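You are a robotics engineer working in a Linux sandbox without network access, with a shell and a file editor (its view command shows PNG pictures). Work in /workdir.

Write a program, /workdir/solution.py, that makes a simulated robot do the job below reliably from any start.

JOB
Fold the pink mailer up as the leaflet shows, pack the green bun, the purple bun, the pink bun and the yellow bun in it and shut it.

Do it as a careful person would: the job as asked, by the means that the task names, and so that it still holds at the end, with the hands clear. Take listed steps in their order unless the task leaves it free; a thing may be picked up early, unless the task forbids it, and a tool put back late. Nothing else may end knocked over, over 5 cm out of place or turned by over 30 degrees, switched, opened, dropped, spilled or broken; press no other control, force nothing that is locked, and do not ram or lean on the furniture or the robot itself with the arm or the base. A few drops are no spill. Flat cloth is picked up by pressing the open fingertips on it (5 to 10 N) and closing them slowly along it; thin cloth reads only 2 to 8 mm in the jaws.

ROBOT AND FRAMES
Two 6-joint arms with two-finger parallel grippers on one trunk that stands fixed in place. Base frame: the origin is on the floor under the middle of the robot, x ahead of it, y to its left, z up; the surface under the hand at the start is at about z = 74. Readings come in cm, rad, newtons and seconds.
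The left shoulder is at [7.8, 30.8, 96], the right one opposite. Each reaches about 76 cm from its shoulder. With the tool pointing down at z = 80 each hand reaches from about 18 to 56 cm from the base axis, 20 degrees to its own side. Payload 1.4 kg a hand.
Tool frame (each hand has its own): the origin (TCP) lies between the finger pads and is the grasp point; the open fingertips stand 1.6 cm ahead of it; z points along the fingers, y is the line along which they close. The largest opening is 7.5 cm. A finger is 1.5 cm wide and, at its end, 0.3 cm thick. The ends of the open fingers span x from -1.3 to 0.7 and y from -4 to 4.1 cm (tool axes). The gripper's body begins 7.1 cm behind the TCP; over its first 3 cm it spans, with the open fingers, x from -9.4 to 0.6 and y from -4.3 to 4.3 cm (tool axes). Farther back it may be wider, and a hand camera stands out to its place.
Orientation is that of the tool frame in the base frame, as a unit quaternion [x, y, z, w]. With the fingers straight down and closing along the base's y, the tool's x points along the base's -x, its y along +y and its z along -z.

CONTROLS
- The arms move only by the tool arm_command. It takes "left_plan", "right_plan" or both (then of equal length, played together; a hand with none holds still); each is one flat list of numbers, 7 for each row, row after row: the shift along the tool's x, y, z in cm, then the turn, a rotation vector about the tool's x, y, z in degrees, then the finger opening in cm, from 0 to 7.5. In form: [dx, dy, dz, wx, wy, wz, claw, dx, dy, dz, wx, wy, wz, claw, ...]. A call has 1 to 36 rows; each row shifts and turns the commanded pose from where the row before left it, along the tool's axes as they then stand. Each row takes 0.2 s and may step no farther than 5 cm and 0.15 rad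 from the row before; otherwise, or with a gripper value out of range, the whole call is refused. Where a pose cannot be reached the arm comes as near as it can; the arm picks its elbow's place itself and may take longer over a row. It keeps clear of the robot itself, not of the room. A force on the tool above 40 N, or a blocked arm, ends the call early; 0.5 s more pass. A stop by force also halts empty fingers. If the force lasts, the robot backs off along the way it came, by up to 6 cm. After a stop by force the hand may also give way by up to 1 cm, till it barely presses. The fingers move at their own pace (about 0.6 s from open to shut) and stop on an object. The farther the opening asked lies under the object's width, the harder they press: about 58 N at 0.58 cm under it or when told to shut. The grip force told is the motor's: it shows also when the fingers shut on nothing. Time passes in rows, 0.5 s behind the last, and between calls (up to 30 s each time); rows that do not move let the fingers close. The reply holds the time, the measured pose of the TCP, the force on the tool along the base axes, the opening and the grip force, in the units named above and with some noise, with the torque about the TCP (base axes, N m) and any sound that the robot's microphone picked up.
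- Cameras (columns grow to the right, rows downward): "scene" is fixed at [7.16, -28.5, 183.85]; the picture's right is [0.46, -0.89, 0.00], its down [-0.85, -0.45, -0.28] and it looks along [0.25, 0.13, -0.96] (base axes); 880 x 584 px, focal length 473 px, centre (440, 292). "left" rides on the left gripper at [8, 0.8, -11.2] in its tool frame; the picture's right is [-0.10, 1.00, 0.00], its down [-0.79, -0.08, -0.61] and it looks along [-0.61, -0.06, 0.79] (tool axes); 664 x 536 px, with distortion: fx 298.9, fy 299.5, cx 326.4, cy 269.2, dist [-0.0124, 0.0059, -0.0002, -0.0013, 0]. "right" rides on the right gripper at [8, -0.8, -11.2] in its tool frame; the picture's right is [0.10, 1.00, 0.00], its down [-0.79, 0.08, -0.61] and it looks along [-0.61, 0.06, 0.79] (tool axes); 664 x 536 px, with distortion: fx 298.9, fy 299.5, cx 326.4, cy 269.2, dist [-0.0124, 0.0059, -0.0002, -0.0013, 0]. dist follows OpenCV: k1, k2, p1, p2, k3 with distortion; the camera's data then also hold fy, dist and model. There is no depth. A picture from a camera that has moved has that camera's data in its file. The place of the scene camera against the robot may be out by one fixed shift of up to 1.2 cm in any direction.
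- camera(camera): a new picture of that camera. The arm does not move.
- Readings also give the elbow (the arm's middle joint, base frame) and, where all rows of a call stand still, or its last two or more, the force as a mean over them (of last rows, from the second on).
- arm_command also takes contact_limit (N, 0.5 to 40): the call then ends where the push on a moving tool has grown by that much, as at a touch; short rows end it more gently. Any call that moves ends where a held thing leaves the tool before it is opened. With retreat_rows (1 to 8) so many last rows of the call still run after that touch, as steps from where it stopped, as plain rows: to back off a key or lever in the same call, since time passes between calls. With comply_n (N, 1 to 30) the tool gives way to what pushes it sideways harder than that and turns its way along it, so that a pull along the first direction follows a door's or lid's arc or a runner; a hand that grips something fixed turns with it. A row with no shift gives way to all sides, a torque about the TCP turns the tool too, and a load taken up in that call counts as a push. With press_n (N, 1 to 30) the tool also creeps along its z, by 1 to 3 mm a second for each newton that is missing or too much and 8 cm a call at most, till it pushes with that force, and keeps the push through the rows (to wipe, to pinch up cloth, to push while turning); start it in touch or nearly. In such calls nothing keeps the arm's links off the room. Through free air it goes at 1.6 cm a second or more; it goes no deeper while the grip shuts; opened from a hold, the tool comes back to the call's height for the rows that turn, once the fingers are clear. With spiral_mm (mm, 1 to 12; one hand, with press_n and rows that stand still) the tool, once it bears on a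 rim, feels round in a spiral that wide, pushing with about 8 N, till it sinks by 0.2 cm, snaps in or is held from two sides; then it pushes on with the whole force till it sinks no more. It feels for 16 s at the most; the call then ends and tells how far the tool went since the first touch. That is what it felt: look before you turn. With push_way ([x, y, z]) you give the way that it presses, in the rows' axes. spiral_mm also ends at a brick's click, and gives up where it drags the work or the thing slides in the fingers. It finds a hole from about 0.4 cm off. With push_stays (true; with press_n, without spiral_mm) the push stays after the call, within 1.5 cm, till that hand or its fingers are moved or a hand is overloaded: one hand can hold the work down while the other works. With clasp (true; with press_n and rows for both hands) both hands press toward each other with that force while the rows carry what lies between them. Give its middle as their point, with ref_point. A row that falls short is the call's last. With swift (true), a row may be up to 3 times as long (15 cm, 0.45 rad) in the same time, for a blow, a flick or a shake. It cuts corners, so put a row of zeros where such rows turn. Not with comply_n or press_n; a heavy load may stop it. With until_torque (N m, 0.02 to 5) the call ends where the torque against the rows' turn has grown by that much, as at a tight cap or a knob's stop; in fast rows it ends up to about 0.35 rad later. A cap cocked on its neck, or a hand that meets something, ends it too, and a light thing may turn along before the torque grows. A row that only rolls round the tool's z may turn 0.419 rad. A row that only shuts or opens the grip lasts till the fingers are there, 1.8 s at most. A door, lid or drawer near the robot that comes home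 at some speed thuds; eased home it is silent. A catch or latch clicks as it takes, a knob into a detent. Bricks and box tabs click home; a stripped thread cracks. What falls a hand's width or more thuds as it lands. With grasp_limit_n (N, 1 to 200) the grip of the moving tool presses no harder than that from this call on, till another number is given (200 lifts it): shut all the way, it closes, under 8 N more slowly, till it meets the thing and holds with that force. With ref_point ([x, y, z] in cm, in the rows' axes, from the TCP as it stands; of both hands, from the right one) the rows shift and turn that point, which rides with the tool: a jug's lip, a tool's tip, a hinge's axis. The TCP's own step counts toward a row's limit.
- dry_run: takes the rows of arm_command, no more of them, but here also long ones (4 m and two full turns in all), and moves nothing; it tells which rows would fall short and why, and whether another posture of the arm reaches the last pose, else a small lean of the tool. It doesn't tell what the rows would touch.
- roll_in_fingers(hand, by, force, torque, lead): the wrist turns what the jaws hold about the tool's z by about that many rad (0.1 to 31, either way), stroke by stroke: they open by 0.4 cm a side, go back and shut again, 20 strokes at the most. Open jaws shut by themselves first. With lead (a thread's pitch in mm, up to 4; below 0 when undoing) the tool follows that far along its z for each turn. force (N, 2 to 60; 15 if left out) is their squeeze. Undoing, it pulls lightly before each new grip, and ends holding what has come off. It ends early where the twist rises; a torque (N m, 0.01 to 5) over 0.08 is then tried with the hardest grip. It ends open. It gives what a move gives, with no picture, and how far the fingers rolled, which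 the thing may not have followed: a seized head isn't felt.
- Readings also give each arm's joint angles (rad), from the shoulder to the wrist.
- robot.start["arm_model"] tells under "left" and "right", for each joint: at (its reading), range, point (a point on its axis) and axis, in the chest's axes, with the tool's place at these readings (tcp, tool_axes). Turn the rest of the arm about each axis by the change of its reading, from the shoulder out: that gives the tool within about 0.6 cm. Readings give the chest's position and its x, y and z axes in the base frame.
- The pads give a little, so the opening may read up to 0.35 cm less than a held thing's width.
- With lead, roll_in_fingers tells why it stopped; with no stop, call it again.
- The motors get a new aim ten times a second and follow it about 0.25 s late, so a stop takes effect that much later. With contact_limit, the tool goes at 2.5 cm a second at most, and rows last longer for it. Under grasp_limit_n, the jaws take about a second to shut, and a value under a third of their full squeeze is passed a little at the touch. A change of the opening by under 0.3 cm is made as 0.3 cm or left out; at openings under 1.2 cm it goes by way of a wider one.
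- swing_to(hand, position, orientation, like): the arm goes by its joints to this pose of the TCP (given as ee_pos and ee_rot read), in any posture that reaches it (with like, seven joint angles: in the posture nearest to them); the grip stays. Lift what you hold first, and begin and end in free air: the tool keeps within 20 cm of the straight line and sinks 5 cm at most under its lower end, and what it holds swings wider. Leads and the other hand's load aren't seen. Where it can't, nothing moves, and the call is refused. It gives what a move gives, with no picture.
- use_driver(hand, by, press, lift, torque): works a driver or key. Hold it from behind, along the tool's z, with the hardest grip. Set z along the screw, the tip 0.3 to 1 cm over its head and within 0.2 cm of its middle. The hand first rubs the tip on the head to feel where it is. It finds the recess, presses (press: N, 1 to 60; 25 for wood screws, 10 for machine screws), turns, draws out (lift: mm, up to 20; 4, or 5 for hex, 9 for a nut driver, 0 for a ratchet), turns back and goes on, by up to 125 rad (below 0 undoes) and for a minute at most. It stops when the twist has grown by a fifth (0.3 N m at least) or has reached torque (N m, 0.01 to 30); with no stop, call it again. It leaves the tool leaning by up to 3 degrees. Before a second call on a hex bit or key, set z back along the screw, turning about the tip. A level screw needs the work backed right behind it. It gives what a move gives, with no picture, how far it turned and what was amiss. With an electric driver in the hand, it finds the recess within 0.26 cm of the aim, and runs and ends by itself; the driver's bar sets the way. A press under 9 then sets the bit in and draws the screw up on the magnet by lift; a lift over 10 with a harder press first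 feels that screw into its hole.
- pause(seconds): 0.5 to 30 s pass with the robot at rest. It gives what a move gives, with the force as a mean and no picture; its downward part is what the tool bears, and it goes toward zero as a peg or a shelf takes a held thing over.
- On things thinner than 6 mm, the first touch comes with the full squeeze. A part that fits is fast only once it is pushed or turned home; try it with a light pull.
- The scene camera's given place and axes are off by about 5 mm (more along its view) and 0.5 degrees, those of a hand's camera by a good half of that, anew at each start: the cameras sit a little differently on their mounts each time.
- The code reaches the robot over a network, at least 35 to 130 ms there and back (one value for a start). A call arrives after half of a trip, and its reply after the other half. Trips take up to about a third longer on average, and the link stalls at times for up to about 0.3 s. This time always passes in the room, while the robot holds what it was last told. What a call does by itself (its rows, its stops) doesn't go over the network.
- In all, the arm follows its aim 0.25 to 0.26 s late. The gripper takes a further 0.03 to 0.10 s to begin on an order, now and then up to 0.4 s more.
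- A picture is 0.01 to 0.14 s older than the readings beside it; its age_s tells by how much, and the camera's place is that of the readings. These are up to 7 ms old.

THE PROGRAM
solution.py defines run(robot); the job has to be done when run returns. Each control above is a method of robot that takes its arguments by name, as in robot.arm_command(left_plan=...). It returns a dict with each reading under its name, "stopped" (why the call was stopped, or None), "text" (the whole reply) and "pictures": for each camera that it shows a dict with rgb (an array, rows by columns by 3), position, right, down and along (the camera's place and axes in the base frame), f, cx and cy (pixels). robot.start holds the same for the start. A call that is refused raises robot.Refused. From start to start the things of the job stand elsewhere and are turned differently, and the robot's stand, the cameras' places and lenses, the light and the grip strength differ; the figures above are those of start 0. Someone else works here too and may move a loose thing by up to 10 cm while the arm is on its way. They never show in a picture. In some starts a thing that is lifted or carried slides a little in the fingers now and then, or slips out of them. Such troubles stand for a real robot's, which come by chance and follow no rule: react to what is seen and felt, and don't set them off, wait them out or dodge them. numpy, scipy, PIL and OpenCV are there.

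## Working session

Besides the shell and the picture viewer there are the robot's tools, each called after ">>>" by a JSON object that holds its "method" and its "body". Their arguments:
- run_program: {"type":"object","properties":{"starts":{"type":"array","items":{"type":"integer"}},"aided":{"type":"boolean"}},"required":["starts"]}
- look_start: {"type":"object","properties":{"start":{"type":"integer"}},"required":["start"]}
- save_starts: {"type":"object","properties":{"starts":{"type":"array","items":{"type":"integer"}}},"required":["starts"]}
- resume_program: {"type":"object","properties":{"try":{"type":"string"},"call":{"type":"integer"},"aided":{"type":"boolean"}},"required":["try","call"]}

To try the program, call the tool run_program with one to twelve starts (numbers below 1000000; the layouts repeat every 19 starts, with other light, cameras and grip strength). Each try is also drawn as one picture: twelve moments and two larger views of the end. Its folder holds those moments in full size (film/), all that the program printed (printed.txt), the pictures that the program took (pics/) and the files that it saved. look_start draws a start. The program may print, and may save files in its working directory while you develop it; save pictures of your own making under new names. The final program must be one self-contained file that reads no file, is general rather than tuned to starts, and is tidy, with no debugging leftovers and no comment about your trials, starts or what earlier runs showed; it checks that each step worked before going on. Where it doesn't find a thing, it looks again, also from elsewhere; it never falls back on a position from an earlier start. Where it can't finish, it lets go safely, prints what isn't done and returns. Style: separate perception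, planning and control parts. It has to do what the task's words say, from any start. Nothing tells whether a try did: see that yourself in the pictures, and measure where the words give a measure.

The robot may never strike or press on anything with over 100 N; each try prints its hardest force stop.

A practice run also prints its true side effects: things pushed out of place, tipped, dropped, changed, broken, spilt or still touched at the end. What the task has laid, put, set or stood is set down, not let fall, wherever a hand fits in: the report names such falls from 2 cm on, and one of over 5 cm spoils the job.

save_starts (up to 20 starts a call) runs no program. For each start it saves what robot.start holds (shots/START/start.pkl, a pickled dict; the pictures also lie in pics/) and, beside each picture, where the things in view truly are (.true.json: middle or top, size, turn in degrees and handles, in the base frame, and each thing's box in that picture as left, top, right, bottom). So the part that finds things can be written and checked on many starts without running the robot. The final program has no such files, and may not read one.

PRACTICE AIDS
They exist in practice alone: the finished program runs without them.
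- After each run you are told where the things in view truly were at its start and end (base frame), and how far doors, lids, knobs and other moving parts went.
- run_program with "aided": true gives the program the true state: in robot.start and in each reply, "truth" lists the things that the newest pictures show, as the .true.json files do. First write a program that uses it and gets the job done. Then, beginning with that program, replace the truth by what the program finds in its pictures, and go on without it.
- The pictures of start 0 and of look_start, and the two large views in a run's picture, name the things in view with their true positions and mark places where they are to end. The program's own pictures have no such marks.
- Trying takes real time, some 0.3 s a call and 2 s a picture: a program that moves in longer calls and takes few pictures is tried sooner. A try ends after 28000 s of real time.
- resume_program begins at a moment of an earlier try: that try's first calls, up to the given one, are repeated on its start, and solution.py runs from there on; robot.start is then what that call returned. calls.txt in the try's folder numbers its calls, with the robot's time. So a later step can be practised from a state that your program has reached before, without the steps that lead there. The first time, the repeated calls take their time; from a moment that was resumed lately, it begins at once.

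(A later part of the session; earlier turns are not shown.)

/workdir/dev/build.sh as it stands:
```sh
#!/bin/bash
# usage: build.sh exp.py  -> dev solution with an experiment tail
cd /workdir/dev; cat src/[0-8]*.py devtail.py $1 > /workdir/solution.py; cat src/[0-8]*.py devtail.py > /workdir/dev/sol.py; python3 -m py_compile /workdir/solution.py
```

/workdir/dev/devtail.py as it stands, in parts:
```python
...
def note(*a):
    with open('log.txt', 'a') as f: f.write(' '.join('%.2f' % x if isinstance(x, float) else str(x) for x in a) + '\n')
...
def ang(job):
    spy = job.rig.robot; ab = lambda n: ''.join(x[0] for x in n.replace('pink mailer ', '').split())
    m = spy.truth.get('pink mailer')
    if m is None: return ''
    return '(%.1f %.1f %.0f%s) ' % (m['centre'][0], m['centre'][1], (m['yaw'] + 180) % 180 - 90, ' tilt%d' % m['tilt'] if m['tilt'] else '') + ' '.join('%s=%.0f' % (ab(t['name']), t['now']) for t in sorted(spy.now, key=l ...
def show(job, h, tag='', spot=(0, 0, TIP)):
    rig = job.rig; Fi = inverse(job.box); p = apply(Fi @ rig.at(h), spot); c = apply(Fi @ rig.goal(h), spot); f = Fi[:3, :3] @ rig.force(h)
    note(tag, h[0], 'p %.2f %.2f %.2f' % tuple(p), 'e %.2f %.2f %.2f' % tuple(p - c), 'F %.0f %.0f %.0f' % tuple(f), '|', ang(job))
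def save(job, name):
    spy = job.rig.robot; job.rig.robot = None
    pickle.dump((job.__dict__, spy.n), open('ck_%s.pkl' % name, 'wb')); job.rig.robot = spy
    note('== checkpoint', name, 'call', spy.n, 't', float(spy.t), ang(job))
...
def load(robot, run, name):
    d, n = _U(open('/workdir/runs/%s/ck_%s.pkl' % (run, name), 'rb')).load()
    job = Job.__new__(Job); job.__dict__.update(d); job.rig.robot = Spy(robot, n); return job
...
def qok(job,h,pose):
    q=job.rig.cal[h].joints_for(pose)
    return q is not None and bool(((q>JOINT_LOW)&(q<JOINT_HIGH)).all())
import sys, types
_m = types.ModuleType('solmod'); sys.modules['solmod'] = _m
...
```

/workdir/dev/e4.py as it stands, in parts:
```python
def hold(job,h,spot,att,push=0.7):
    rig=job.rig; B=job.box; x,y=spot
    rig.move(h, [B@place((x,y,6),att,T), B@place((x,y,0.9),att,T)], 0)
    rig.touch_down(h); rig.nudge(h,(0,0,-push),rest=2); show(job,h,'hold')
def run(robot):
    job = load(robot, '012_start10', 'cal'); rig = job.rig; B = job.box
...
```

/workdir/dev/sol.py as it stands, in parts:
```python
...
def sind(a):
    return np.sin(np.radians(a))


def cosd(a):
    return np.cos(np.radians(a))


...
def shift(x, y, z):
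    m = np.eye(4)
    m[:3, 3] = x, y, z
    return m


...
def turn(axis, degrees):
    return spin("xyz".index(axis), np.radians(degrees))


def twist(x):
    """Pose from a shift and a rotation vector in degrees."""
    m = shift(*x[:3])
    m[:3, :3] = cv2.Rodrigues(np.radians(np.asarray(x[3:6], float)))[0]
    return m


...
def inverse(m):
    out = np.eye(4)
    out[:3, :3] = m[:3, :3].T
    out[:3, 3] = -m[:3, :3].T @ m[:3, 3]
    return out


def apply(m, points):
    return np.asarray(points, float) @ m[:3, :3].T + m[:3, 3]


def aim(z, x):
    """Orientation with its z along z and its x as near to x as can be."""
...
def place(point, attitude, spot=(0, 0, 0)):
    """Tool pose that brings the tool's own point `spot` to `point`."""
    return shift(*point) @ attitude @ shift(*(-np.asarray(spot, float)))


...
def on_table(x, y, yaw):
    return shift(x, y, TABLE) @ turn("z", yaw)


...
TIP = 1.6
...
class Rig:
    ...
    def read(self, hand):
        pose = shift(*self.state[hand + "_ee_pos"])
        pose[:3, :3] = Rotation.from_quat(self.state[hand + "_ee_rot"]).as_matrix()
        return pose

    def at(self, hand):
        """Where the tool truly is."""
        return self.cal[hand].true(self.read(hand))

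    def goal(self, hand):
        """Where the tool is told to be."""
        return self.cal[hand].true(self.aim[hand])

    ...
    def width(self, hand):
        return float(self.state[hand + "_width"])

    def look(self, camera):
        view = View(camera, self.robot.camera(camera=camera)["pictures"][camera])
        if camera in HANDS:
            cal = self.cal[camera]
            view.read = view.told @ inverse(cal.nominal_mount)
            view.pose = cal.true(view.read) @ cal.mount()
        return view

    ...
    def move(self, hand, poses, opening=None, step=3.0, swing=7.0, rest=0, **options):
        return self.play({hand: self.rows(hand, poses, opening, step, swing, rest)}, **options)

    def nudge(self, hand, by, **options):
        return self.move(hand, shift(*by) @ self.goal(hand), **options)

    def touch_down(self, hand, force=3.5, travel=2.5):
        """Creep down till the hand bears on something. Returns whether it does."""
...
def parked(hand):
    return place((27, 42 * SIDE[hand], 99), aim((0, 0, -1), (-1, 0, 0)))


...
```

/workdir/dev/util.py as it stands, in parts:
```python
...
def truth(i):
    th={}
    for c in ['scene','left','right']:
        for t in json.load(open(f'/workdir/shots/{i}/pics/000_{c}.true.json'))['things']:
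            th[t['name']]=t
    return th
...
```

```bash
cd /workdir; d=$(ls -d runs/* | tail -1); echo $d; cat $d/log.txt; ls $d/pics | grep png
```

```text
runs/015_start10
hold l p -2.67 7.17 0.21 e -0.16 0.16 0.76 F -7 -1 25 | (41.0 1.7 -16) 
ok True [ 0.42  0.16 -0.89]
table r p 22.52 -12.29 0.07 e -0.08 0.02 0.47 F -0 -0 7 | (41.0 1.7 -16) 
level r p 22.48 -12.20 0.19 e -0.11 0.10 0.10 F 0 0 2 | (41.1 1.7 -16) 
press r p 22.65 -10.88 0.18 e 0.06 -0.63 0.09 F 0 -1 1 | (41.1 1.7 -16) 
th 2 ok 1 r p 22.68 -10.86 0.39 e 0.09 -0.61 -0.31 F 0 -2 -1 | (41.1 1.7 -16) 
th 5 ok 1 r p 22.66 -10.85 1.21 e 0.12 -0.60 -0.40 F 1 -1 -1 | (41.1 1.7 -16) bw=2 l=1
th 10 ok 1 r p 22.48 -10.53 2.93 e 0.14 -0.28 -0.20 F 2 1 -0 | (41.1 1.7 -16) 
th 15 ok 1 r p 22.06 -10.48 4.38 e 0.04 -0.23 -0.24 F 0 -0 -1 | (41.1 1.7 -16) 
th 20 ok 1 r p 21.74 -10.34 5.78 e 0.17 -0.09 -0.28 F 2 0 -0 | (41.1 1.7 -16) 
th 30 ok 1 r p 20.18 -10.33 8.51 e -0.11 -0.08 -0.32 F 2 1 -0 | (41.1 1.7 -16) 
th 40 ok 1 r p 18.33 -10.43 11.10 e -0.22 -0.18 -0.23 F -0 0 0 | (41.1 1.7 -16) 
th 50 ok 1 r p 16.18 -10.27 13.18 e -0.23 -0.02 -0.30 F 2 0 -0 | (41.1 1.7 -16) 
away r p 16.29 -12.29 13.20 e -0.12 -0.04 -0.28 F 1 1 0 | (41.1 1.7 -16) 
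(41.1 1.7 -16) 
(41.1 1.7 -16) 
== checkpoint a call 50 t 91.80 (41.1 1.7 -16) 
028_right.png
037_right.png
052_right.png
056_right.png
058_scene.png
```

```bash
cd /workdir/dev; sed -i "s/'%s=%.0f' % (ab/'%s=%.1f' % (ab/" devtail.py; python3 - <<'E'
s=open('devtail.py').read()
s=s.replace('import sys, types','''def hold(job,h,spot,att,push=0.7):
    rig=job.rig; B=job.box; x,y=spot
    rig.move(h, [B@place((x,y,6),att,T), B@place((x,y,0.9),att,T)], 0)
    rig.touch_down(h); rig.nudge(h,(0,0,-push),rest=2); show(job,h,'hold')
import sys, types''')
open('devtail.py','w').write(s)
E
cat > e5.py <<'E'
def run(robot):
    job = load(robot, '012_start10', 'cal'); rig = job.rig; B = job.box
    rig.move('left',parked('left'))
    h='right'; w=7.5; half=3.92; Y=-4
    base=aim((0,0,-1),(0,-1,0)); note(base[:3,1])
    sy=np.sign(base[0,1]); inner=lambda w:(0,sy*(w/2+0.17+0.1),TIP); outer=lambda w:(0,-sy*(w/2+0.17),TIP)
    att=turn('y',-2.2)@base
    I=np.array([-4.0,Y,0.3])
    rig.move(h,[B@place(I+(0,0,6),att,inner(w)),B@place(I+(0,0,0.6),att,inner(w))],w)
    rig.touch_down(h)
    def rep(tag):
        ww=rig.width(h); show(job,h,tag+' w %.2f in %s'%(ww,apply(inverse(B)@rig.at(h),inner(ww))),outer(ww))
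    rep('touch'); rig.look(h)
    rig.nudge(h,(0,0,-0.3),rest=1); rep('press')
    zc=apply(inverse(B)@rig.goal(h),inner(w))[2]
    rig.move(h,rig.goal(h),5.0,rest=5,grasp_limit_n=7); rep('close')
    Ip=apply(inverse(B)@rig.at(h),inner(rig.width(h))); a=Ip[0]+5.15
    for th in (0,3,6,10,15,20,30,40,50):
        E=np.array([-(a+6.27*cosd(th)),6.27*sind(th)]); ww=np.linalg.norm(E)-0.44; phi=np.degrees(np.arctan2(E[1],-E[0]))
        p=B@place((Ip[0],Y,zc-0.5),turn('y',phi)@att,inner(ww))
        rig.move(h,p,5.0,rest=1,swing=3); rep('th %d ok %d'%(th,qok(job,h,p)))
        if th in (20,50): rig.look(h)
    rig.move(h,p,7.5,rest=4); rep('open')
    rig.nudge(h,(0,0,6),rest=2); rep('away')
    rig.robot.pause(seconds=10); note(ang(job)); rig.robot.pause(seconds=30); note(ang(job))
    save(job,'a')
E
./build.sh e5.py
```

```text
(no output)
```

>>> {"method": "resume_program", "body": {"try": "012_start10", "call": 23, "aided": true}}

```text
start 10: the program ran to its end; ended at 92 s after 23 calls; force stops 2, the hardest at 40 N; side effects: none; picture: runs/016_start10/film.png
truly, at the start (base frame, cm): pink mailer middle [41.0, 1.7, 74.1], turned -106.0 degrees; green bun middle [75.7, 27.8, 76.0], turned 62.0 degrees; pink mailer inside top [41.4, 1.6, 74.3], turned -106.0 degrees; purple bun middle [49.6, 37.4, 76.0], turned -148.0 degrees; pink bun middle [64.3, -37.5, 76.0], turned -14.0 degrees; yellow bun middle [57.8, -24.8, 76.0], turned -115.0 degrees; pink mailer right front ear middle [29.1, -10.2, 74.1], turned to -0.0 degrees (shut 90.0, open 0.0); pink mailer right outer wall middle [36.6, -13.7, 74.1], turned to -0.0 degrees (shut 90.0, open 0.0); pink mailer right wall top middle [35.6, -17.0, 74.1], turned to -0.0 degrees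 (shut 90.0, open 0.0); pink mailer right inner wall middle [34.7, -20.3, 74.1], turned to -0.0 degrees (shut 90.0, open 0.0); pink mailer front wall middle [33.1, 4.0, 74.1], turned to 0.0 degrees (shut 90.0, open 0.0); pink mailer left front ear middle [37.3, 18.1, 74.1], turned to -0.0 degrees (shut 90.0, open 0.0); pink mailer right back ear middle [44.8, -14.7, 74.1], turned to 0.0 degrees (shut 90.0, open 0.0); pink mailer left outer wall middle [45.5, 17.1, 74.1], turned to -0.0 degrees (shut 90.0, open 0.0); pink mailer back wall middle [49.0, -0.6, 74.1], turned to -0.0 degrees (shut 90.0, open 0.0); pink mailer left wall top middle [46.4, 20.4, 74.1], turned to -0.0 degrees (shut 90.0, open 0.0)
truly, at the end (base frame, cm): pink mailer middle [42.3, 3.4, 74.2], turned -106.0 degrees; green bun middle [75.7, 27.8, 76.0], turned 62.0 degrees; pink mailer inside top [42.7, 3.3, 74.3], turned -106.0 degrees; pink bun middle [64.3, -37.5, 76.0], turned -14.0 degrees; pink mailer front wall middle [34.4, 5.7, 74.3], turned to 2.7 degrees (shut 90.0, open 0.0); pink mailer right front ear middle [30.4, -8.5, 74.3], turned to 0.0 degrees (shut 90.0, open 0.0); pink mailer right outer wall middle [37.8, -12.0, 74.2], turned to 0.1 degrees (shut 90.0, open 0.0); pink mailer back wall middle [50.3, 1.1, 74.2], turned to -0.0 degrees (shut 90.0, open 0.0); pink mailer left front ear middle [38.6, 19.8, 74.3], turned to 0.2 degrees (shut 90.0, open 0.0); pink mailer right wall top middle [36.9, -15.3, 74.2], turned to 0.0 degrees (shut 90.0, open 0.0); pink mailer right back ear middle [46.0, -13.1, 74.2], turned to 0.0 degrees (shut 90.0, open 0.0); pink mailer left outer wall middle [46.8, 18.8, 74.2], turned to 0.2 degrees (shut 90.0, open 0.0); pink mailer right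 inner wall middle [35.9, -18.6, 74.2], turned to -0.0 degrees (shut 90.0, open 0.0); pink mailer left back ear middle [54.3, 15.3, 74.2], turned to 0.4 degrees (shut 90.0, open 0.0); pink mailer lid middle [58.1, -1.2, 74.2], turned to 0.0 degrees (shut 90.0, open 0.0); pink mailer left wall top middle [47.8, 22.1, 74.2], turned to -0.2 degrees (shut 90.0, open 0.0)
truly, parts that move: pink mailer right front ear turns from 90 (shut) to 0 (open) degrees: -0 at the start, -0 to -0 on the way, 0 at the end; pink mailer right outer wall turns from 90 (shut) to 0 (open) degrees: -0 at the start, -0 to 0.4 on the way, 0.1 at the end; pink mailer right wall top turns from 90 (shut) to 0 (open) degrees: -0 at the start, -0 to -0 on the way, 0 at the end; pink mailer right inner wall turns from 90 (shut) to 0 (open) degrees: -0 at the start, -0 to -0 on the way, -0 at the end; pink mailer front wall turns from 90 (shut) to 0 (open) degrees: 0 at the start, 0 to 17.7 on the way, 2.7 at the end; pink mailer left front ear turns from 90 (shut) to 0 (open) degrees: -0 at the start, -0 to 0.2 on the way, 0.2 at the end; pink mailer right back ear turns from 90 (shut) to 0 (open) degrees: 0 at the start, 0 to 0 on the way, 0 at the end; pink mailer left outer wall turns from 90 (shut) to 0 (open) degrees: -0 at the start, -0 to 0.2 on the way, 0.2 at the end
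```

```bash
cd /workdir; d=$(ls -d runs/* | tail -1); echo $d; cat $d/log.txt; ls $d/pics | grep png
```

```text
runs/016_start10
[-1. -0. -0.]
touch w 7.51 in [-3.96 -4.12  0.43] r p -11.90 -4.15 0.07 e 0.04 -0.15 0.23 F -0 -1 5 | (41.0 1.7 -16) 
press w 7.48 in [-3.99 -4.15  0.38] r p -11.91 -4.19 0.03 e 0.02 -0.19 0.49 F -1 -2 8 | (41.0 1.7 -16) 
close w 6.36 in [-4.64 -4.19  0.31] r p -11.43 -4.19 0.03 e -0.07 -0.19 0.46 F -2 1 10 | (41.0 1.7 -16) 
th 0 ok 1 w 6.36 in [-4.65 -4.26  0.19] r p -11.45 -4.24 -0.07 e -0.02 -0.24 0.84 F -2 1 16 | (41.0 1.7 -16) 
th 3 ok 1 w 6.36 in [-4.64 -4.24  0.22] r p -11.44 -4.24 0.17 e -0.02 -0.24 0.75 F -4 2 15 | (41.0 1.7 -16) fw=1.9
th 6 ok 1 w 6.32 in [-4.65 -4.23  0.22] r p -11.40 -4.21 0.49 e -0.01 -0.21 0.75 F -2 2 15 | (41.0 1.7 -16) fw=4.8
th 10 ok 1 w 6.32 in [-4.67 -4.22  0.23] r p -11.39 -4.22 0.95 e -0.03 -0.22 0.77 F -2 3 15 | (41.0 1.7 -16) fw=8.7
th 15 ok 1 w 6.32 in [-4.67 -4.24  0.17] r p -11.30 -4.23 1.46 e -0.04 -0.23 0.74 F -3 0 14 | (41.0 1.7 -16) fw=13.6
th 20 ok 1 w 6.29 in [-4.66 -4.22  0.18] r p -11.14 -4.19 1.99 e -0.04 -0.19 0.75 F -2 1 12 | (41.0 1.7 -16) fw=17.7
th 30 ok 1 w 4.90 in [-5.2  -4.14  0.3 ] r p -10.02 -4.12 2.59 e 0.05 -0.12 0.63 F 1 -0 9 | (40.8 1.7 -16) fw=2.1
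th 40 ok 1 w 4.90 in [-5.17 -4.08  0.33] r p -9.56 -4.05 3.37 e 0.00 -0.05 0.58 F 1 -1 6 | (40.8 1.7 -16) fw=2.1
  !! call 41 ['stopped in row 4 (right hand): the force on the tool passed its limit at 40 N (the readings are from after the stop); the commanded pose is now the measured one']
th 50 ok 0 w 4.90 in [-4.76 -3.18  0.47] r p -8.98 -3.07 3.74 e 0.00 0.00 0.00 F 2 2 3 | (41.2 2.4 -16) fw=2.4
  !! call 43 ['right hand out of reach, approached as far as the arm can: row 2 (row 2: joint 4 at its end (1 is at the shoulder); short by 0.5 cm and 0.07 rad)', 'stopped in row 3 (right hand): the force on the tool passed its limit at 40 N (the readings are from after the stop); the commanded pose is now the measured one']
open w 7.14 in [-3.82 -1.76  0.49] r p -9.70 -1.32 5.26 e 0.00 0.00 0.00 F 3 2 6 | (42.3 3.4 -16) fw=2.7
  !! call 44 ['right hand out of reach, approached as far as the arm can: row 2 (row 2: joint 4 at its end (1 is at the shoulder); short by 1.9 cm and 0.0 rad)']
away w 7.45 in [-2.86 -0.46  3.25] r p -9.22 -0.38 7.92 e 0.00 0.00 0.00 F 2 2 -2 | (42.3 3.4 -16) fw=2.7
(42.3 3.4 -16) fw=2.7
(42.3 3.4 -16) fw=2.7
== checkpoint a call 46 t 92.10 (42.3 3.4 -16) fw=2.7
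028_right.png
035_right.png
046_right.png
051_right.png
```

```bash
cd /workdir/dev; python3 - <<'E'
s=open('devtail.py').read()
s=s.replace('import sys, types','''def lever(job,h,hinge,out,x,reach,squeeze,press,ths,a=1.0,w0=7.5):
    """hinge: point (X,Y) on the crease; out: unit dir to the free edge; reach: crease-edge"""
    rig=job.rig; B=job.box
    out=np.array([out[0],out[1],0.]); ax=np.cross(out,(0,0,1)); H=np.array([hinge[0],hinge[1],0.3])
    base=aim((0,0,-1),x); sy=-np.sign(base[:3,1]@out)
    inner=lambda w:(0,sy*(w/2+0.27),TIP); outer=lambda w:(0,-sy*(w/2+0.17),TIP)
    tilt=lambda d: twist((0,0,0,*(ax*d)))
    att=tilt(-2.2)@base; w=w0
    I=H+out*(reach+0.45-w-0.44)
    rig.move(h,[B@place(I+(0,0,6),att,inner(w)),B@place(I+(0,0,0.5),att,inner(w))],w)
    rig.touch_down(h)
    def rep(tag):
        ww=rig.width(h); show(job,h,tag+' w %.2f g %.0f in %s'%(ww,rig.state[h+'_grasp_force'],apply(inverse(B)@rig.at(h),inner(ww))),outer(ww))
    rep('touch'); rig.look(h)
    rig.nudge(h,(0,0,-0.3),rest=1)
    rig.move(h,rig.goal(h),reach-1.2,rest=5,grasp_limit_n=7); rep('close')
    Ip=apply(inverse(B)@rig.at(h),inner(rig.width(h))); a=(H-Ip)@out; Ic=H-out*a; Ic[2]=0.25-press
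    for i,th in enumerate(ths):
        E=np.array([a+reach*cosd(th),reach*sind(th)]); ww=np.linalg.norm(E)-0.44; phi=np.degrees(np.arctan2(E[1],E[0]))
        p=B@place(Ic,tilt(phi)@att,inner(ww))
        rig.move(h,p,reach-1.2,rest=1,swing=3,grasp_limit_n=squeeze if i else 7); rep('th %d ok %d'%(th,qok(job,h,p)))
    rig.look(h)
    rig.move(h,p,7.5,rest=3); rep('open')
    rig.nudge(h,(0,0,6),rest=2); rep('away')
import sys, types''')
open('devtail.py','w').write(s)
E
cat > e5.py <<'E'
def run(robot):
    job = load(robot, '012_start10', 'cal'); rig = job.rig; B = job.box
    rig.move('left',parked('left'))
    lever(job,'right',(-5.15,-4),(-1,0),(0,-1,0),6.27,12,1.15,(0,4,10,15,20,25,30,35,40))
    rig.robot.pause(seconds=10); note(ang(job))
    lever(job,'right',(5.15,-14.5),(1,0),(0,-1,0),5.97,12,1.15,(0,4,10,15,20,25,30,35,40,45),w0=6.8)
    rig.robot.pause(seconds=10); note(ang(job))
    save(job,'a')
E
./build.sh e5.py
```

```text
(no output)
```

>>> {"method": "resume_program", "body": {"try": "012_start10", "call": 23, "aided": true}}

```text
start 10: the program ran to its end; ended at 103 s after 42 calls; force stops 0; side effects: none; picture: runs/017_start10/film.png
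truly, at the start (base frame, cm): pink mailer middle [41.0, 1.7, 74.1], turned -106.0 degrees; green bun middle [75.7, 27.8, 76.0], turned 62.0 degrees; pink mailer inside top [41.4, 1.6, 74.3], turned -106.0 degrees; purple bun middle [49.6, 37.4, 76.0], turned -148.0 degrees; pink bun middle [64.3, -37.5, 76.0], turned -14.0 degrees; yellow bun middle [57.8, -24.8, 76.0], turned -115.0 degrees; pink mailer right front ear middle [29.1, -10.2, 74.1], turned to -0.0 degrees (shut 90.0, open 0.0); pink mailer right outer wall middle [36.6, -13.7, 74.1], turned to -0.0 degrees (shut 90.0, open 0.0); pink mailer right wall top middle [35.6, -17.0, 74.1], turned to -0.0 degrees (shut 90.0, open 0.0); pink mailer right inner wall middle [34.7, -20.3, 74.1], turned to -0.0 degrees (shut 90.0, open 0.0); pink mailer front wall middle [33.1, 4.0, 74.1], turned to 0.0 degrees (shut 90.0, open 0.0); pink mailer left front ear middle [37.3, 18.1, 74.1], turned to -0.0 degrees (shut 90.0, open 0.0); pink mailer right back ear middle [44.8, -14.7, 74.1], turned to 0.0 degrees (shut 90.0, open 0.0); pink mailer left outer wall middle [45.5, 17.1, 74.1], turned to -0.0 degrees (shut 90.0, open 0.0); pink mailer back wall middle [49.0, -0.6, 74.1], turned to -0.0 degrees (shut 90.0, open 0.0); pink mailer left wall top middle [46.4, 20.4, 74.1], turned to -0.0 degrees (shut 90.0, open 0.0)
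truly, at the end (base frame, cm): pink mailer middle [41.0, 1.6, 74.2], turned -106.0 degrees; green bun middle [75.7, 27.8, 76.0], turned 62.0 degrees; pink mailer inside top [41.4, 1.5, 74.3], turned -106.0 degrees; purple bun middle [49.6, 37.4, 76.0], turned -148.0 degrees; pink bun middle [64.3, -37.5, 76.0], turned -14.0 degrees; yellow bun middle [57.8, -24.8, 76.0], turned -115.0 degrees; pink mailer right back ear middle [44.7, -14.8, 74.2], turned to 0.0 degrees (shut 90.0, open 0.0); pink mailer right outer wall middle [36.5, -13.7, 74.2], turned to -0.0 degrees (shut 90.0, open 0.0); pink mailer right wall top middle [35.5, -17.1, 74.2], turned to 0.3 degrees (shut 90.0, open 0.0); pink mailer right lid wing middle [52.8, -16.4, 74.2], turned to 0.0 degrees (shut 90.0, open 0.0); pink mailer right inner wall middle [34.6, -20.3, 74.2], turned to 0.0 degrees (shut 90.0, open 0.0); pink mailer right front ear middle [29.1, -10.2, 74.5], turned to 0.0 degrees (shut 90.0, open 0.0); pink mailer back wall middle [49.0, -0.7, 74.2], turned to 0.0 degrees (shut 90.0, open 0.0); pink mailer lid middle [56.8, -3.0, 74.2], turned to -0.0 degrees (shut 90.0, open 0.0); pink mailer front wall middle [33.1, 4.0, 74.6], turned to 7.5 degrees (shut 90.0, open 0.0); pink mailer tuck flap middle [64.3, -5.2, 74.2], turned to 0.0 degrees (shut 90.0, open 0.0)
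truly, parts that move: pink mailer right front ear turns from 90 (shut) to 0 (open) degrees: -0 at the start, -0 to -0 on the way, 0 at the end; pink mailer right outer wall turns from 90 (shut) to 0 (open) degrees: -0 at the start, -0 to 0.1 on the way, -0 at the end; pink mailer right wall top turns from 90 (shut) to 0 (open) degrees: -0 at the start, -0 to 0.3 on the way, 0.3 at the end; pink mailer right inner wall turns from 90 (shut) to 0 (open) degrees: -0 at the start, -0 to -0 on the way, 0 at the end; pink mailer front wall turns from 90 (shut) to 0 (open) degrees: 0 at the start, 0 to 23.7 on the way, 7.5 at the end; pink mailer left front ear turns from 90 (shut) to 0 (open) degrees: -0 at the start, -0 to -0 on the way, 0 at the end; pink mailer right back ear turns from 90 (shut) to 0 (open) degrees: 0 at the start, 0 to 1.4 on the way, 0 at the end; pink mailer left outer wall turns from 90 (shut) to 0 (open) degrees: -0 at the start, -0 to -0 on the way, 0 at the end
```

```bash
cd /workdir; d=$(ls -d runs/* | tail -1); echo $d; cat $d/log.txt; ls $d/pics | grep png
```

```text
runs/017_start10
touch w 7.51 g 0 in [-3.9  -4.11  0.35] r p -11.84 -4.11 0.05 e 0.03 -0.11 0.30 F -0 0 6 | (41.0 1.7 -16) 
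close w 7.04 g 4 in [-4.16 -4.14  0.29] r p -11.64 -4.14 -0.01 e -0.00 -0.14 0.54 F 0 1 11 | (40.9 1.7 -16) 
th 0 ok 1 w 6.80 g 8 in [-4.36 -4.25  0.17] r p -11.59 -4.23 -0.12 e -0.18 -0.23 1.06 F -1 2 21 | (40.9 1.7 -16) 
th 4 ok 1 w 6.77 g 8 in [-4.33 -4.25  0.16] r p -11.54 -4.23 0.20 e -0.15 -0.23 0.94 F -5 0 18 | (40.9 1.7 -16) fw=2.6
th 10 ok 1 w 6.73 g 15 in [-4.3  -4.27  0.16] r p -11.43 -4.24 0.92 e -0.10 -0.24 1.01 F -4 2 19 | (40.9 1.7 -16) fw=9.1
th 15 ok 1 w 6.73 g 13 in [-4.34 -4.22  0.13] r p -11.40 -4.20 1.40 e -0.17 -0.20 0.95 F -3 0 16 | (40.9 1.7 -16) fw=13.5
th 20 ok 1 w 6.66 g 11 in [-4.36 -4.22  0.13] r p -11.21 -4.18 1.97 e -0.15 -0.18 1.01 F -3 1 17 | (40.9 1.7 -16) fw=18.9
th 25 ok 1 w 6.63 g 9 in [-4.37 -4.19  0.13] r p -11.04 -4.15 2.49 e -0.16 -0.15 1.02 F -2 1 16 | (40.9 1.7 -16) fw=23.7
th 30 ok 1 w 5.07 g 0 in [-5.11 -4.12  0.21] r p -10.12 -4.07 2.48 e -0.18 -0.07 0.83 F 2 1 12 | (40.8 1.7 -16) fw=7.4
th 35 ok 1 w 5.07 g 0 in [-5.1  -4.17  0.24] r p -9.93 -4.10 2.90 e -0.21 -0.10 0.82 F 1 0 10 | (40.8 1.7 -16) fw=7.4
th 40 ok 1 w 5.07 g 0 in [-5.1  -4.12  0.29] r p -9.72 -4.05 3.31 e -0.26 -0.05 0.82 F 1 -0 9 | (40.8 1.7 -16) fw=7.4
open w 7.41 g 0 in [-4.82 -4.2   0.18] r p -11.24 -4.02 4.70 e -0.80 -0.02 1.58 F -0 0 11 | (40.8 1.7 -16) fw=7.4
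away w 7.48 g 0 in [-4.01 -3.9   4.61] r p -10.64 -3.90 8.93 e -0.17 0.09 -0.20 F -0 0 -0 | (40.8 1.7 -16) fw=7.4
(40.8 1.7 -16) fw=7.4
touch w 6.87 g 0 in [  4.09 -14.4    0.35] r p 11.40 -14.42 0.04 e -0.20 0.08 0.27 F -2 -1 4 | (40.8 1.7 -16) fw=7.4
close w 5.61 g 9 in [  4.89 -14.46   0.23] r p 10.94 -14.47 0.01 e -0.03 0.03 0.51 F 1 1 8 | (40.7 1.9 -17) fw=7.4 rbe=0.9
th 0 ok 1 w 5.61 g 9 in [  4.88 -14.49   0.12] r p 10.93 -14.51 -0.14 e -0.10 -0.01 1.00 F -1 1 15 | (40.7 1.9 -17) fw=7.4
th 4 ok 1 w 5.58 g 8 in [  4.81 -14.44   0.09] r p 10.83 -14.43 0.21 e -0.18 0.07 0.93 F 2 3 19 | (40.7 1.9 -17) bw=3.1 fw=7.4 rbe=1.4
th 10 ok 1 w 5.58 g 8 in [  4.84 -14.54   0.09] r p 10.82 -14.54 0.85 e -0.15 -0.04 0.96 F 1 2 21 | (40.7 1.9 -17) bw=9.1 fw=7.4 rbe=1.2
  !! call 55 ['stopped in row 3 (right hand): the held thing left the tool; the commanded pose is now the measured one']
th 15 ok 1 w 4.86 g 0 in [  5.03 -14.78   0.26] r p 10.21 -14.76 1.35 e 0.00 0.00 0.00 F -0 1 3 | (40.7 1.8 -16) fw=7.5 rbe=1.0
th 20 ok 1 w 4.86 g 0 in [  5.05 -14.88   0.04] r p 10.14 -14.83 1.52 e -0.25 -0.33 0.74 F -4 2 21 | (40.7 1.8 -16) fw=7.5
th 25 ok 1 w 4.83 g 0 in [  5.1  -14.94   0.02] r p 10.00 -14.84 1.95 e -0.22 -0.34 0.72 F -7 3 25 | (40.7 1.8 -16) fw=7.5
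th 30 ok 1 w 4.83 g 0 in [  5.13 -14.91   0.02] r p 9.83 -14.79 2.39 e -0.19 -0.29 0.73 F -9 2 24 | (40.7 1.8 -16) fw=7.5
th 35 ok 1 w 4.83 g 0 in [  5.5  -14.92   0.06] r p 9.96 -14.79 2.87 e 0.18 -0.29 0.78 F -7 0 18 | (41.1 1.6 -16) fw=7.5
th 40 ok 1 w 4.83 g 0 in [  5.73 -14.91   0.12] r p 9.90 -14.80 3.35 e 0.40 -0.30 0.87 F -5 1 12 | (41.2 1.5 -16) fw=7.5
th 45 ok 1 w 4.83 g 0 in [  5.79 -14.85   0.11] r p 9.65 -14.78 3.69 e 0.46 -0.28 0.84 F -4 -0 9 | (41.2 1.5 -16) fw=7.5
open w 7.41 g 0 in [  5.74 -14.83   0.03] r p 11.21 -14.67 5.66 e 1.04 -0.17 1.96 F -3 -0 15 | (41.2 1.5 -16) fw=7.5
away w 7.51 g 0 in [  4.49 -14.76   4.2 ] r p 10.47 -14.69 9.45 e 0.26 -0.19 -0.28 F -0 0 -1 | (41.0 1.6 -16) fw=7.5
(41.0 1.6 -16) fw=7.5
== checkpoint a call 65 t 102.70 (41.0 1.6 -16) fw=7.5
028_right.png
035_right.png
050_right.png
060_right.png
076_right.png
```

```bash
cd /workdir/dev; python3 - <<'E'
s=open('devtail.py').read()
s=s.replace("grasp_limit_n=squeeze if i else 7)","grasp_limit_n=squeeze(th))")
s=s.replace("rig.move(h,p,reach-1.2,rest=1,swing=3,","rig.move(h,p,reach-1.2-0.3*(i%2),rest=1,swing=3,")
s=s.replace("    rig.move(h,p,7.5,rest=3); rep('open')\n    rig.nudge(h,(0,0,6),rest=2); rep('away')","    rig.nudge(h,(0,0,press-0.1),opening=reach-1.2); rig.move(h,rig.goal(h),7.5,rest=3)\n    rig.nudge(h,(0,0,6),rest=2); rep('away')")
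open('devtail.py','w').write(s)
E
cat > e5.py <<'E'
def run(robot):
    job = load(robot, '012_start10', 'cal'); rig = job.rig; B = job.box
    rig.move('left',parked('left'))
    sq=lambda th: min(20,9+0.4*th)
    lever(job,'right',(-5.15,-4),(-1,0),(0,-1,0),6.27,sq,1.4,(0,4,10,15,20,25,30,35,40))
    lever(job,'right',(5.15,-14.4),(1,0),(0,-1,0),5.97,sq,1.4,(0,4,10,15,20,25,30,35,40),w0=6.8)
    rig.robot.pause(seconds=10); note(ang(job))
    save(job,'a')
E
./build.sh e5.py
```

```text
(no output)
```

>>> {"method": "resume_program", "body": {"try": "012_start10", "call": 23, "aided": true}}

```text
start 10: the program ran to its end; ended at 89 s after 41 calls; force stops 0; side effects: none; picture: runs/018_start10/film.png
truly, at the start (base frame, cm): pink mailer middle [41.0, 1.7, 74.1], turned -106.0 degrees; green bun middle [75.7, 27.8, 76.0], turned 62.0 degrees; pink mailer inside top [41.4, 1.6, 74.3], turned -106.0 degrees; purple bun middle [49.6, 37.4, 76.0], turned -148.0 degrees; pink bun middle [64.3, -37.5, 76.0], turned -14.0 degrees; yellow bun middle [57.8, -24.8, 76.0], turned -115.0 degrees; pink mailer right front ear middle [29.1, -10.2, 74.1], turned to -0.0 degrees (shut 90.0, open 0.0); pink mailer right outer wall middle [36.6, -13.7, 74.1], turned to -0.0 degrees (shut 90.0, open 0.0); pink mailer right wall top middle [35.6, -17.0, 74.1], turned to -0.0 degrees (shut 90.0, open 0.0); pink mailer right inner wall middle [34.7, -20.3, 74.1], turned to -0.0 degrees (shut 90.0, open 0.0); pink mailer front wall middle [33.1, 4.0, 74.1], turned to 0.0 degrees (shut 90.0, open 0.0); pink mailer left front ear middle [37.3, 18.1, 74.1], turned to -0.0 degrees (shut 90.0, open 0.0); pink mailer right back ear middle [44.8, -14.7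, 74.1], turned to 0.0 degrees (shut 90.0, open 0.0); pink mailer left outer wall middle [45.5, 17.1, 74.1], turned to -0.0 degrees (shut 90.0, open 0.0); pink mailer back wall middle [49.0, -0.6, 74.1], turned to -0.0 degrees (shut 90.0, open 0.0); pink mailer left wall top middle [46.4, 20.4, 74.1], turned to -0.0 degrees (shut 90.0, open 0.0)
truly, at the end (base frame, cm): pink mailer middle [41.5, 1.5, 74.2], turned -107.0 degrees; green bun middle [75.7, 27.8, 76.0], turned 62.0 degrees; pink mailer inside top [41.9, 1.4, 74.3], turned -107.0 degrees; purple bun middle [49.6, 37.4, 76.0], turned -148.0 degrees; pink bun middle [64.3, -37.5, 76.0], turned -14.0 degrees; yellow bun middle [57.8, -24.8, 76.0], turned -115.0 degrees; pink mailer right back ear middle [45.0, -15.0, 74.2], turned to -0.0 degrees (shut 90.0, open 0.0); pink mailer right outer wall middle [36.9, -13.8, 74.2], turned to 0.1 degrees (shut 90.0, open 0.0); pink mailer right wall top middle [35.9, -17.1, 74.2], turned to -0.0 degrees (shut 90.0, open 0.0); pink mailer right lid wing middle [53.2, -16.6, 74.2], turned to 0.2 degrees (shut 90.0, open 0.0); pink mailer right inner wall middle [34.9, -20.4, 74.2], turned to -0.0 degrees (shut 90.0, open 0.0); pink mailer right front ear middle [29.5, -10.3, 74.9], turned to 0.0 degrees (shut 90.0, open 0.0); pink mailer back wall middle [49.4, -0.9, 74.2], turned to 0.0 degrees (shut 90.0, open 0.0); pink mailer lid middle [57.2, -3.2, 74.2], turned to -0.0 degrees (shut 90.0, open 0.0); pink mailer front wall middle [33.6, 3.9, 74.9], turned to 14.4 degrees (shut 90.0, open 0.0); pink mailer tuck flap middle [64.7, -5.5, 74.2], turned to 0.0 degrees (shut 90.0, open 0.0)
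truly, parts that move: pink mailer right front ear turns from 90 (shut) to 0 (open) degrees: -0 at the start, -0 to -0 on the way, 0 at the end; pink mailer right outer wall turns from 90 (shut) to 0 (open) degrees: -0 at the start, -0 to 0.1 on the way, 0.1 at the end; pink mailer right wall top turns from 90 (shut) to 0 (open) degrees: -0 at the start, -0 to -0 on the way, -0 at the end; pink mailer right inner wall turns from 90 (shut) to 0 (open) degrees: -0 at the start, -0 to -0 on the way, -0 at the end; pink mailer front wall turns from 90 (shut) to 0 (open) degrees: 0 at the start, 0 to 36.5 on the way, 14.4 at the end; pink mailer left front ear turns from 90 (shut) to 0 (open) degrees: -0 at the start, -0 to -0 on the way, 0 at the end; pink mailer right back ear turns from 90 (shut) to 0 (open) degrees: 0 at the start, -0.1 to 0 on the way, -0 at the end; pink mailer left outer wall turns from 90 (shut) to 0 (open) degrees: -0 at the start, -0 to 0.1 on the way, 0.1 at the end
```

```bash
cd /workdir; d=$(ls -d runs/* | tail -1); echo $d; cat $d/log.txt; ls $d/pics | grep png
```

```text
runs/018_start10
touch w 7.48 g 0 in [-3.88 -4.12  0.38] r p -11.80 -4.12 0.05 e 0.06 -0.12 0.31 F 0 -0 6 | (41.0 1.7 -16) 
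close w 6.80 g 6 in [-4.32 -4.19  0.31] r p -11.55 -4.19 0.03 e -0.04 -0.19 0.57 F -0 1 11 | (40.9 1.7 -16) 
th 0 ok 1 w 6.66 g 13 in [-4.46 -4.28  0.12] r p -11.55 -4.28 -0.14 e -0.14 -0.28 1.28 F -1 1 24 | (40.9 1.7 -16) 
th 4 ok 1 w 6.63 g 12 in [-4.42 -4.28  0.09] r p -11.49 -4.25 0.14 e -0.08 -0.25 1.13 F -5 1 21 | (40.9 1.7 -16) fw=2.8
th 10 ok 1 w 6.63 g 11 in [-4.4  -4.26  0.11] r p -11.43 -4.24 0.83 e -0.08 -0.24 1.16 F -4 3 20 | (40.9 1.7 -16) fw=8.8
th 15 ok 1 w 6.60 g 10 in [-4.4  -4.24  0.1 ] r p -11.33 -4.23 1.37 e -0.08 -0.23 1.17 F -3 2 20 | (40.9 1.7 -16) fw=13.7
th 20 ok 1 w 6.19 g 11 in [-4.81 -4.29  0.12] r p -11.19 -4.20 1.91 e -0.28 -0.20 1.23 F -0 4 20 | (40.9 1.7 -16) fw=18.5
th 25 ok 1 w 5.98 g 16 in [-5.   -4.32  0.13] r p -11.02 -4.20 2.34 e -0.38 -0.20 1.20 F -1 4 19 | (40.9 1.7 -16) fw=22.4
th 30 ok 1 w 5.85 g 16 in [-5.12 -4.29  0.17] r p -10.80 -4.18 2.85 e -0.43 -0.18 1.26 F 1 3 17 | (40.9 1.7 -16) fw=27.4
th 35 ok 1 w 5.85 g 16 in [-5.09 -4.31  0.23] r p -10.53 -4.20 3.38 e -0.41 -0.20 1.33 F 3 5 16 | (40.9 1.7 -16) fw=32.0
th 40 ok 1 w 5.81 g 15 in [-5.19 -4.31  0.29] r p -10.33 -4.20 3.84 e -0.51 -0.20 1.37 F 1 2 13 | (40.9 1.7 -16) fw=36.5
away w 7.48 g 0 in [-3.9  -3.64  5.74] r p -10.53 -3.72 10.08 e -0.02 0.28 -0.16 F 1 1 -1 | (41.2 1.6 -16) fw=14.4
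touch w 6.77 g 0 in [  4.32 -14.28   0.64] r p 11.53 -14.29 0.32 e -0.02 0.11 0.30 F -1 1 4 | (41.2 1.6 -16) fw=14.4
close w 4.93 g 0 in [  5.81 -14.31   0.32] r p 11.18 -14.31 0.23 e 0.55 0.09 0.47 F -0 1 8 | (41.0 1.7 -16) fw=14.4
th 0 ok 1 w 4.90 g 0 in [  5.9  -14.42   0.13] r p 11.24 -14.42 -0.03 e 0.11 -0.02 1.33 F -5 1 22 | (41.0 1.7 -16) fw=14.4
th 4 ok 1 w 4.56 g 0 in [  6.17 -14.37   0.05] r p 11.16 -14.37 0.29 e 0.20 0.03 1.23 F 1 3 21 | (41.0 1.7 -16) fw=14.4
th 10 ok 1 w 4.83 g 0 in [  6.15 -14.39   0.01] r p 11.34 -14.37 0.92 e 0.30 0.03 1.24 F -1 3 24 | (41.0 1.7 -16) fw=14.4
th 15 ok 1 w 4.52 g 0 in [  6.2  -14.42   0.05] r p 10.99 -14.39 1.35 e 0.20 0.01 1.20 F -3 2 24 | (41.0 1.7 -16) fw=14.4
th 20 ok 1 w 4.79 g 0 in [  6.2  -14.43   0.01] r p 11.06 -14.37 1.94 e 0.28 0.04 1.26 F -6 2 25 | (41.0 1.7 -16) fw=14.4
th 25 ok 1 w 4.45 g 0 in [  6.33 -14.48   0.04] r p 10.69 -14.41 2.25 e 0.25 -0.00 1.17 F -8 3 24 | (41.1 1.6 -16) fw=14.4
th 30 ok 1 w 4.69 g 0 in [  6.49 -14.46   0.07] r p 10.76 -14.38 2.92 e 0.45 0.02 1.33 F -7 2 21 | (41.3 1.6 -16) fw=14.4
th 35 ok 1 w 4.35 g 0 in [  6.79 -14.42   0.12] r p 10.51 -14.35 3.14 e 0.60 0.05 1.23 F -4 0 13 | (41.6 1.4 -16) fw=14.4
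th 40 ok 1 w 4.69 g 0 in [  6.78 -14.42   0.14] r p 10.41 -14.38 3.76 e 0.67 0.02 1.35 F -4 0 11 | (41.6 1.4 -16) fw=14.4
away w 7.51 g 0 in [  5.1  -14.67   5.12] r p 10.98 -14.61 10.47 e 0.20 -0.21 -0.19 F 0 0 -1 | (41.5 1.5 -17) fw=14.4
(41.5 1.5 -17) fw=14.4
== checkpoint a call 64 t 89.00 (41.5 1.5 -17) fw=14.4
028_right.png
035_right.png
050_right.png
058_right.png
073_right.png
```

```bash
cd /workdir/dev; python3 - <<'E'
s=open('devtail.py').read()
s=s.replace('import sys, types','''def true_box(job):
    """job.box moved by the true displacement of the mailer"""
    m=job.rig.robot.truth['pink mailer']; t=on_table(m['centre'][0],m['centre'][1],(m['yaw']+180)%180-90)
    if not hasattr(job,'t0'): job.t0=inverse(t)@job.box
    return t@job.t0
import sys, types''')
open('devtail.py','w').write(s)
E
cat > e6.py <<'E'
def run(robot):
    job = load(robot, '018_start10', 'a'); rig = job.rig; job.box=B=shift(0.5,-0.2,0)@job.box
    hold(job,'right',(3.5,-1),turn('x',25)@aim((0,0,-1),(0,-1,0)),1.1)
    h='left'; att=turn('x',-25)@turn('y',-30)@aim((0,0,-1),(0,1,0)); Y=10.5
    def P(th,r=5.0): return B@place((-5.15-r*cosd(th)-0.5*sind(th),Y,0.15+r*sind(th)-0.5*cosd(th)),att,T)
    rig.move(h,[B@place((-13,Y,6),att,T),B@place((-13,Y,0.9),att,T)],0); rig.look(h); show(job,h,'pre')
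    last=12
    rig.move(h,P(12),step=1); show(job,h,'in')
    for th in (45,60,90,90,110,110,130,150):
        wait= th==last
        rig.move(h,[P(t) for t in np.arange(max(12,min(last,th)-50),th+0.1,5)]+[P(th)],rest=1); show(job,h,'push %d'%th)
        if wait: rig.robot.pause(seconds=20); show(job,h,' held')
        rig.move(h,[P(t) for t in np.arange(th,max(12,th-50)-0.1,-5)],rest=1); show(job,h,'  back')
        last=th
    rig.robot.pause(seconds=30); note(ang(job)); rig.look('scene')
E
./build.sh e6.py
```

```text
(no output)
```

>>> {"method": "resume_program", "body": {"try": "018_start10", "call": 64, "aided": true}}

```text
start 10: the program ran to its end; ended at 223 s after 27 calls; force stops 0; side effects: bun mailer is still touched; picture: runs/019_start10/film.png
truly, at the start (base frame, cm): pink mailer middle [41.0, 1.7, 74.1], turned -106.0 degrees; green bun middle [75.7, 27.8, 76.0], turned 62.0 degrees; pink mailer inside top [41.4, 1.6, 74.3], turned -106.0 degrees; purple bun middle [49.6, 37.4, 76.0], turned -148.0 degrees; pink bun middle [64.3, -37.5, 76.0], turned -14.0 degrees; yellow bun middle [57.8, -24.8, 76.0], turned -115.0 degrees; pink mailer right front ear middle [29.1, -10.2, 74.1], turned to -0.0 degrees (shut 90.0, open 0.0); pink mailer right outer wall middle [36.6, -13.7, 74.1], turned to -0.0 degrees (shut 90.0, open 0.0); pink mailer right wall top middle [35.6, -17.0, 74.1], turned to -0.0 degrees (shut 90.0, open 0.0); pink mailer right inner wall middle [34.7, -20.3, 74.1], turned to -0.0 degrees (shut 90.0, open 0.0); pink mailer front wall middle [33.1, 4.0, 74.1], turned to 0.0 degrees (shut 90.0, open 0.0); pink mailer left front ear middle [37.3, 18.1, 74.1], turned to -0.0 degrees (shut 90.0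, open 0.0); pink mailer right back ear middle [44.8, -14.7, 74.1], turned to 0.0 degrees (shut 90.0, open 0.0); pink mailer left outer wall middle [45.5, 17.1, 74.1], turned to -0.0 degrees (shut 90.0, open 0.0); pink mailer back wall middle [49.0, -0.6, 74.1], turned to -0.0 degrees (shut 90.0, open 0.0); pink mailer left wall top middle [46.4, 20.4, 74.1], turned to -0.0 degrees (shut 90.0, open 0.0)
truly, at the end (base frame, cm): pink mailer middle [42.9, 2.0, 74.1], turned -111.0 degrees; green bun middle [75.7, 27.8, 76.0], turned 62.0 degrees; pink mailer inside top [43.3, 1.8, 74.3], turned -111.0 degrees; purple bun middle [49.6, 37.4, 76.0], turned -148.0 degrees; pink bun middle [64.3, -37.5, 76.0], turned -14.0 degrees; yellow bun middle [57.8, -24.8, 76.0], turned -115.0 degrees; pink mailer back wall middle [50.6, -1.0, 74.1], turned to 0.0 degrees (shut 90.0, open 0.0); pink mailer left front ear middle [40.8, 18.7, 74.9], turned to -0.0 degrees (shut 90.0, open 0.0); pink mailer front wall middle [35.3, 5.0, 75.0], turned to 15.1 degrees (shut 90.0, open 0.0); pink mailer left outer wall middle [48.7, 16.9, 74.2], turned to 0.4 degrees (shut 90.0, open 0.0); pink mailer lid middle [58.2, -4.0, 74.2], turned to -0.0 degrees (shut 90.0, open 0.0); pink mailer left wall top middle [50.0, 20.1, 74.2], turned to -0.0 degrees (shut 90.0, open 0.0); pink mailer right back ear middle [45.1, -14.7, 74.2], turned to 0.1 degrees (shut 90.0, open 0.0); pink mailer right outer wall middle [37.1, -12.9, 74.2], turned to 0.3 degrees (shut 90.0, open 0.0); pink mailer left inner wall middle [51.2, 23.3, 74.2], turned to -0.0 degrees (shut 90.0, open 0.0); pink mailer left back ear middle [55.9, 12.8, 74.2], turned to 0.1 degrees (shut 90.0, open 0.0)
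truly, parts that move: pink mailer right front ear turns from 90 (shut) to 0 (open) degrees: -0 at the start, -0 to -0 on the way, -0 at the end; pink mailer right outer wall turns from 90 (shut) to 0 (open) degrees: -0 at the start, -0 to 0.5 on the way, 0.3 at the end; pink mailer right wall top turns from 90 (shut) to 0 (open) degrees: -0 at the start, -0 to -0 on the way, -0 at the end; pink mailer right inner wall turns from 90 (shut) to 0 (open) degrees: -0 at the start, -0 to -0 on the way, -0 at the end; pink mailer front wall turns from 90 (shut) to 0 (open) degrees: 0 at the start, 0 to 36.5 on the way, 15.1 at the end; pink mailer left front ear turns from 90 (shut) to 0 (open) degrees: -0 at the start, -0 to -0 on the way, -0 at the end; pink mailer right back ear turns from 90 (shut) to 0 (open) degrees: 0 at the start, -0.1 to 0.1 on the way, 0.1 at the end; pink mailer left outer wall turns from 90 (shut) to 0 (open) degrees: -0 at the start, -0 to 0.5 on the way, 0.4 at the end
```

```bash
cd /workdir; d=$(ls -d runs/* | tail -1); echo $d; cat $d/log.txt; ls $d/pics | grep png
```

```text
runs/019_start10
hold r p 3.29 -1.07 0.31 e -0.21 -0.07 1.01 F -4 -7 23 | (41.5 1.5 -17) fw=14.4
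pre l p -13.30 10.47 0.89 e -0.30 -0.03 -0.00 F -0 0 0 | (41.5 1.5 -17) fw=14.4
in l p -11.35 10.41 0.31 e -1.20 -0.09 -0.39 F -20 3 29 | (41.5 1.5 -17) fw=9.5
push 45 l p -10.75 10.48 2.15 e -1.71 -0.02 -1.19 F -2 0 -3 | (41.6 1.6 -17) fw=25.6
  back l p -11.26 10.56 0.45 e -1.15 0.06 -0.51 F -4 0 3 | (41.6 1.6 -17) fw=10.3
push 60 l p -10.17 10.62 2.89 e -2.08 0.12 -1.34 F -3 -1 -2 | (41.8 1.6 -18 tilt1) bw=0.9 fw=30.3
  back l p -11.07 10.60 0.44 e -0.96 0.10 -0.52 F -2 1 2 | (41.8 1.6 -18) fw=10.0
push 90 l p -8.39 11.32 3.51 e -2.74 0.82 -1.64 F -6 3 -1 | (42.8 1.8 -21 tilt2) bw=1.6 fw=34.6
  back l p -9.31 10.58 2.88 e -0.00 0.08 -0.10 F -1 0 2 | (42.8 1.8 -21) fw=15.1
push 90 l p -5.71 10.53 5.16 e -0.06 0.03 0.01 F -1 -0 0 | (42.8 1.8 -21) fw=15.1
 held l p -5.71 10.53 5.16 e -0.06 0.03 0.01 F -1 -0 0 | (42.8 1.8 -21) fw=15.1
  back l p -9.32 10.52 2.88 e -0.02 0.02 -0.10 F -0 0 1 | (42.8 1.8 -21) fw=15.1
push 110 l p -3.83 10.43 5.07 e 0.08 -0.08 0.05 F -1 -0 1 | (42.8 1.9 -21) fw=15.1
  back l p -8.17 10.42 4.23 e -0.08 -0.08 -0.00 F 1 0 0 | (42.8 1.9 -21) fw=15.1
push 110 l p -4.01 10.44 5.10 e -0.10 -0.06 0.08 F -1 -0 1 | (42.8 1.9 -21) fw=15.1
 held l p -4.01 10.44 5.10 e -0.10 -0.06 0.08 F -1 -0 1 | (42.9 1.9 -21) fw=15.1
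  back l p -8.30 10.46 4.03 e -0.22 -0.04 -0.20 F 1 0 -1 | (42.9 1.9 -21) fw=15.1
push 130 l p -2.53 10.59 4.22 e -0.21 0.09 -0.08 F -1 -0 0 | (42.9 1.9 -21) fw=15.1
  back l p -6.68 10.39 4.74 e -0.17 -0.11 -0.25 F 1 0 -1 | (42.9 1.9 -21) fw=15.1
push 150 l p -1.37 10.51 2.93 e -0.29 0.01 -0.15 F -1 -0 1 | (42.9 1.9 -21) fw=15.1
  back l p -4.83 10.50 4.96 e -0.06 0.00 -0.20 F 1 0 -0 | (42.9 1.9 -21) fw=15.1
(42.9 2.0 -21) fw=15.1
087_left.png
117_scene.png
```

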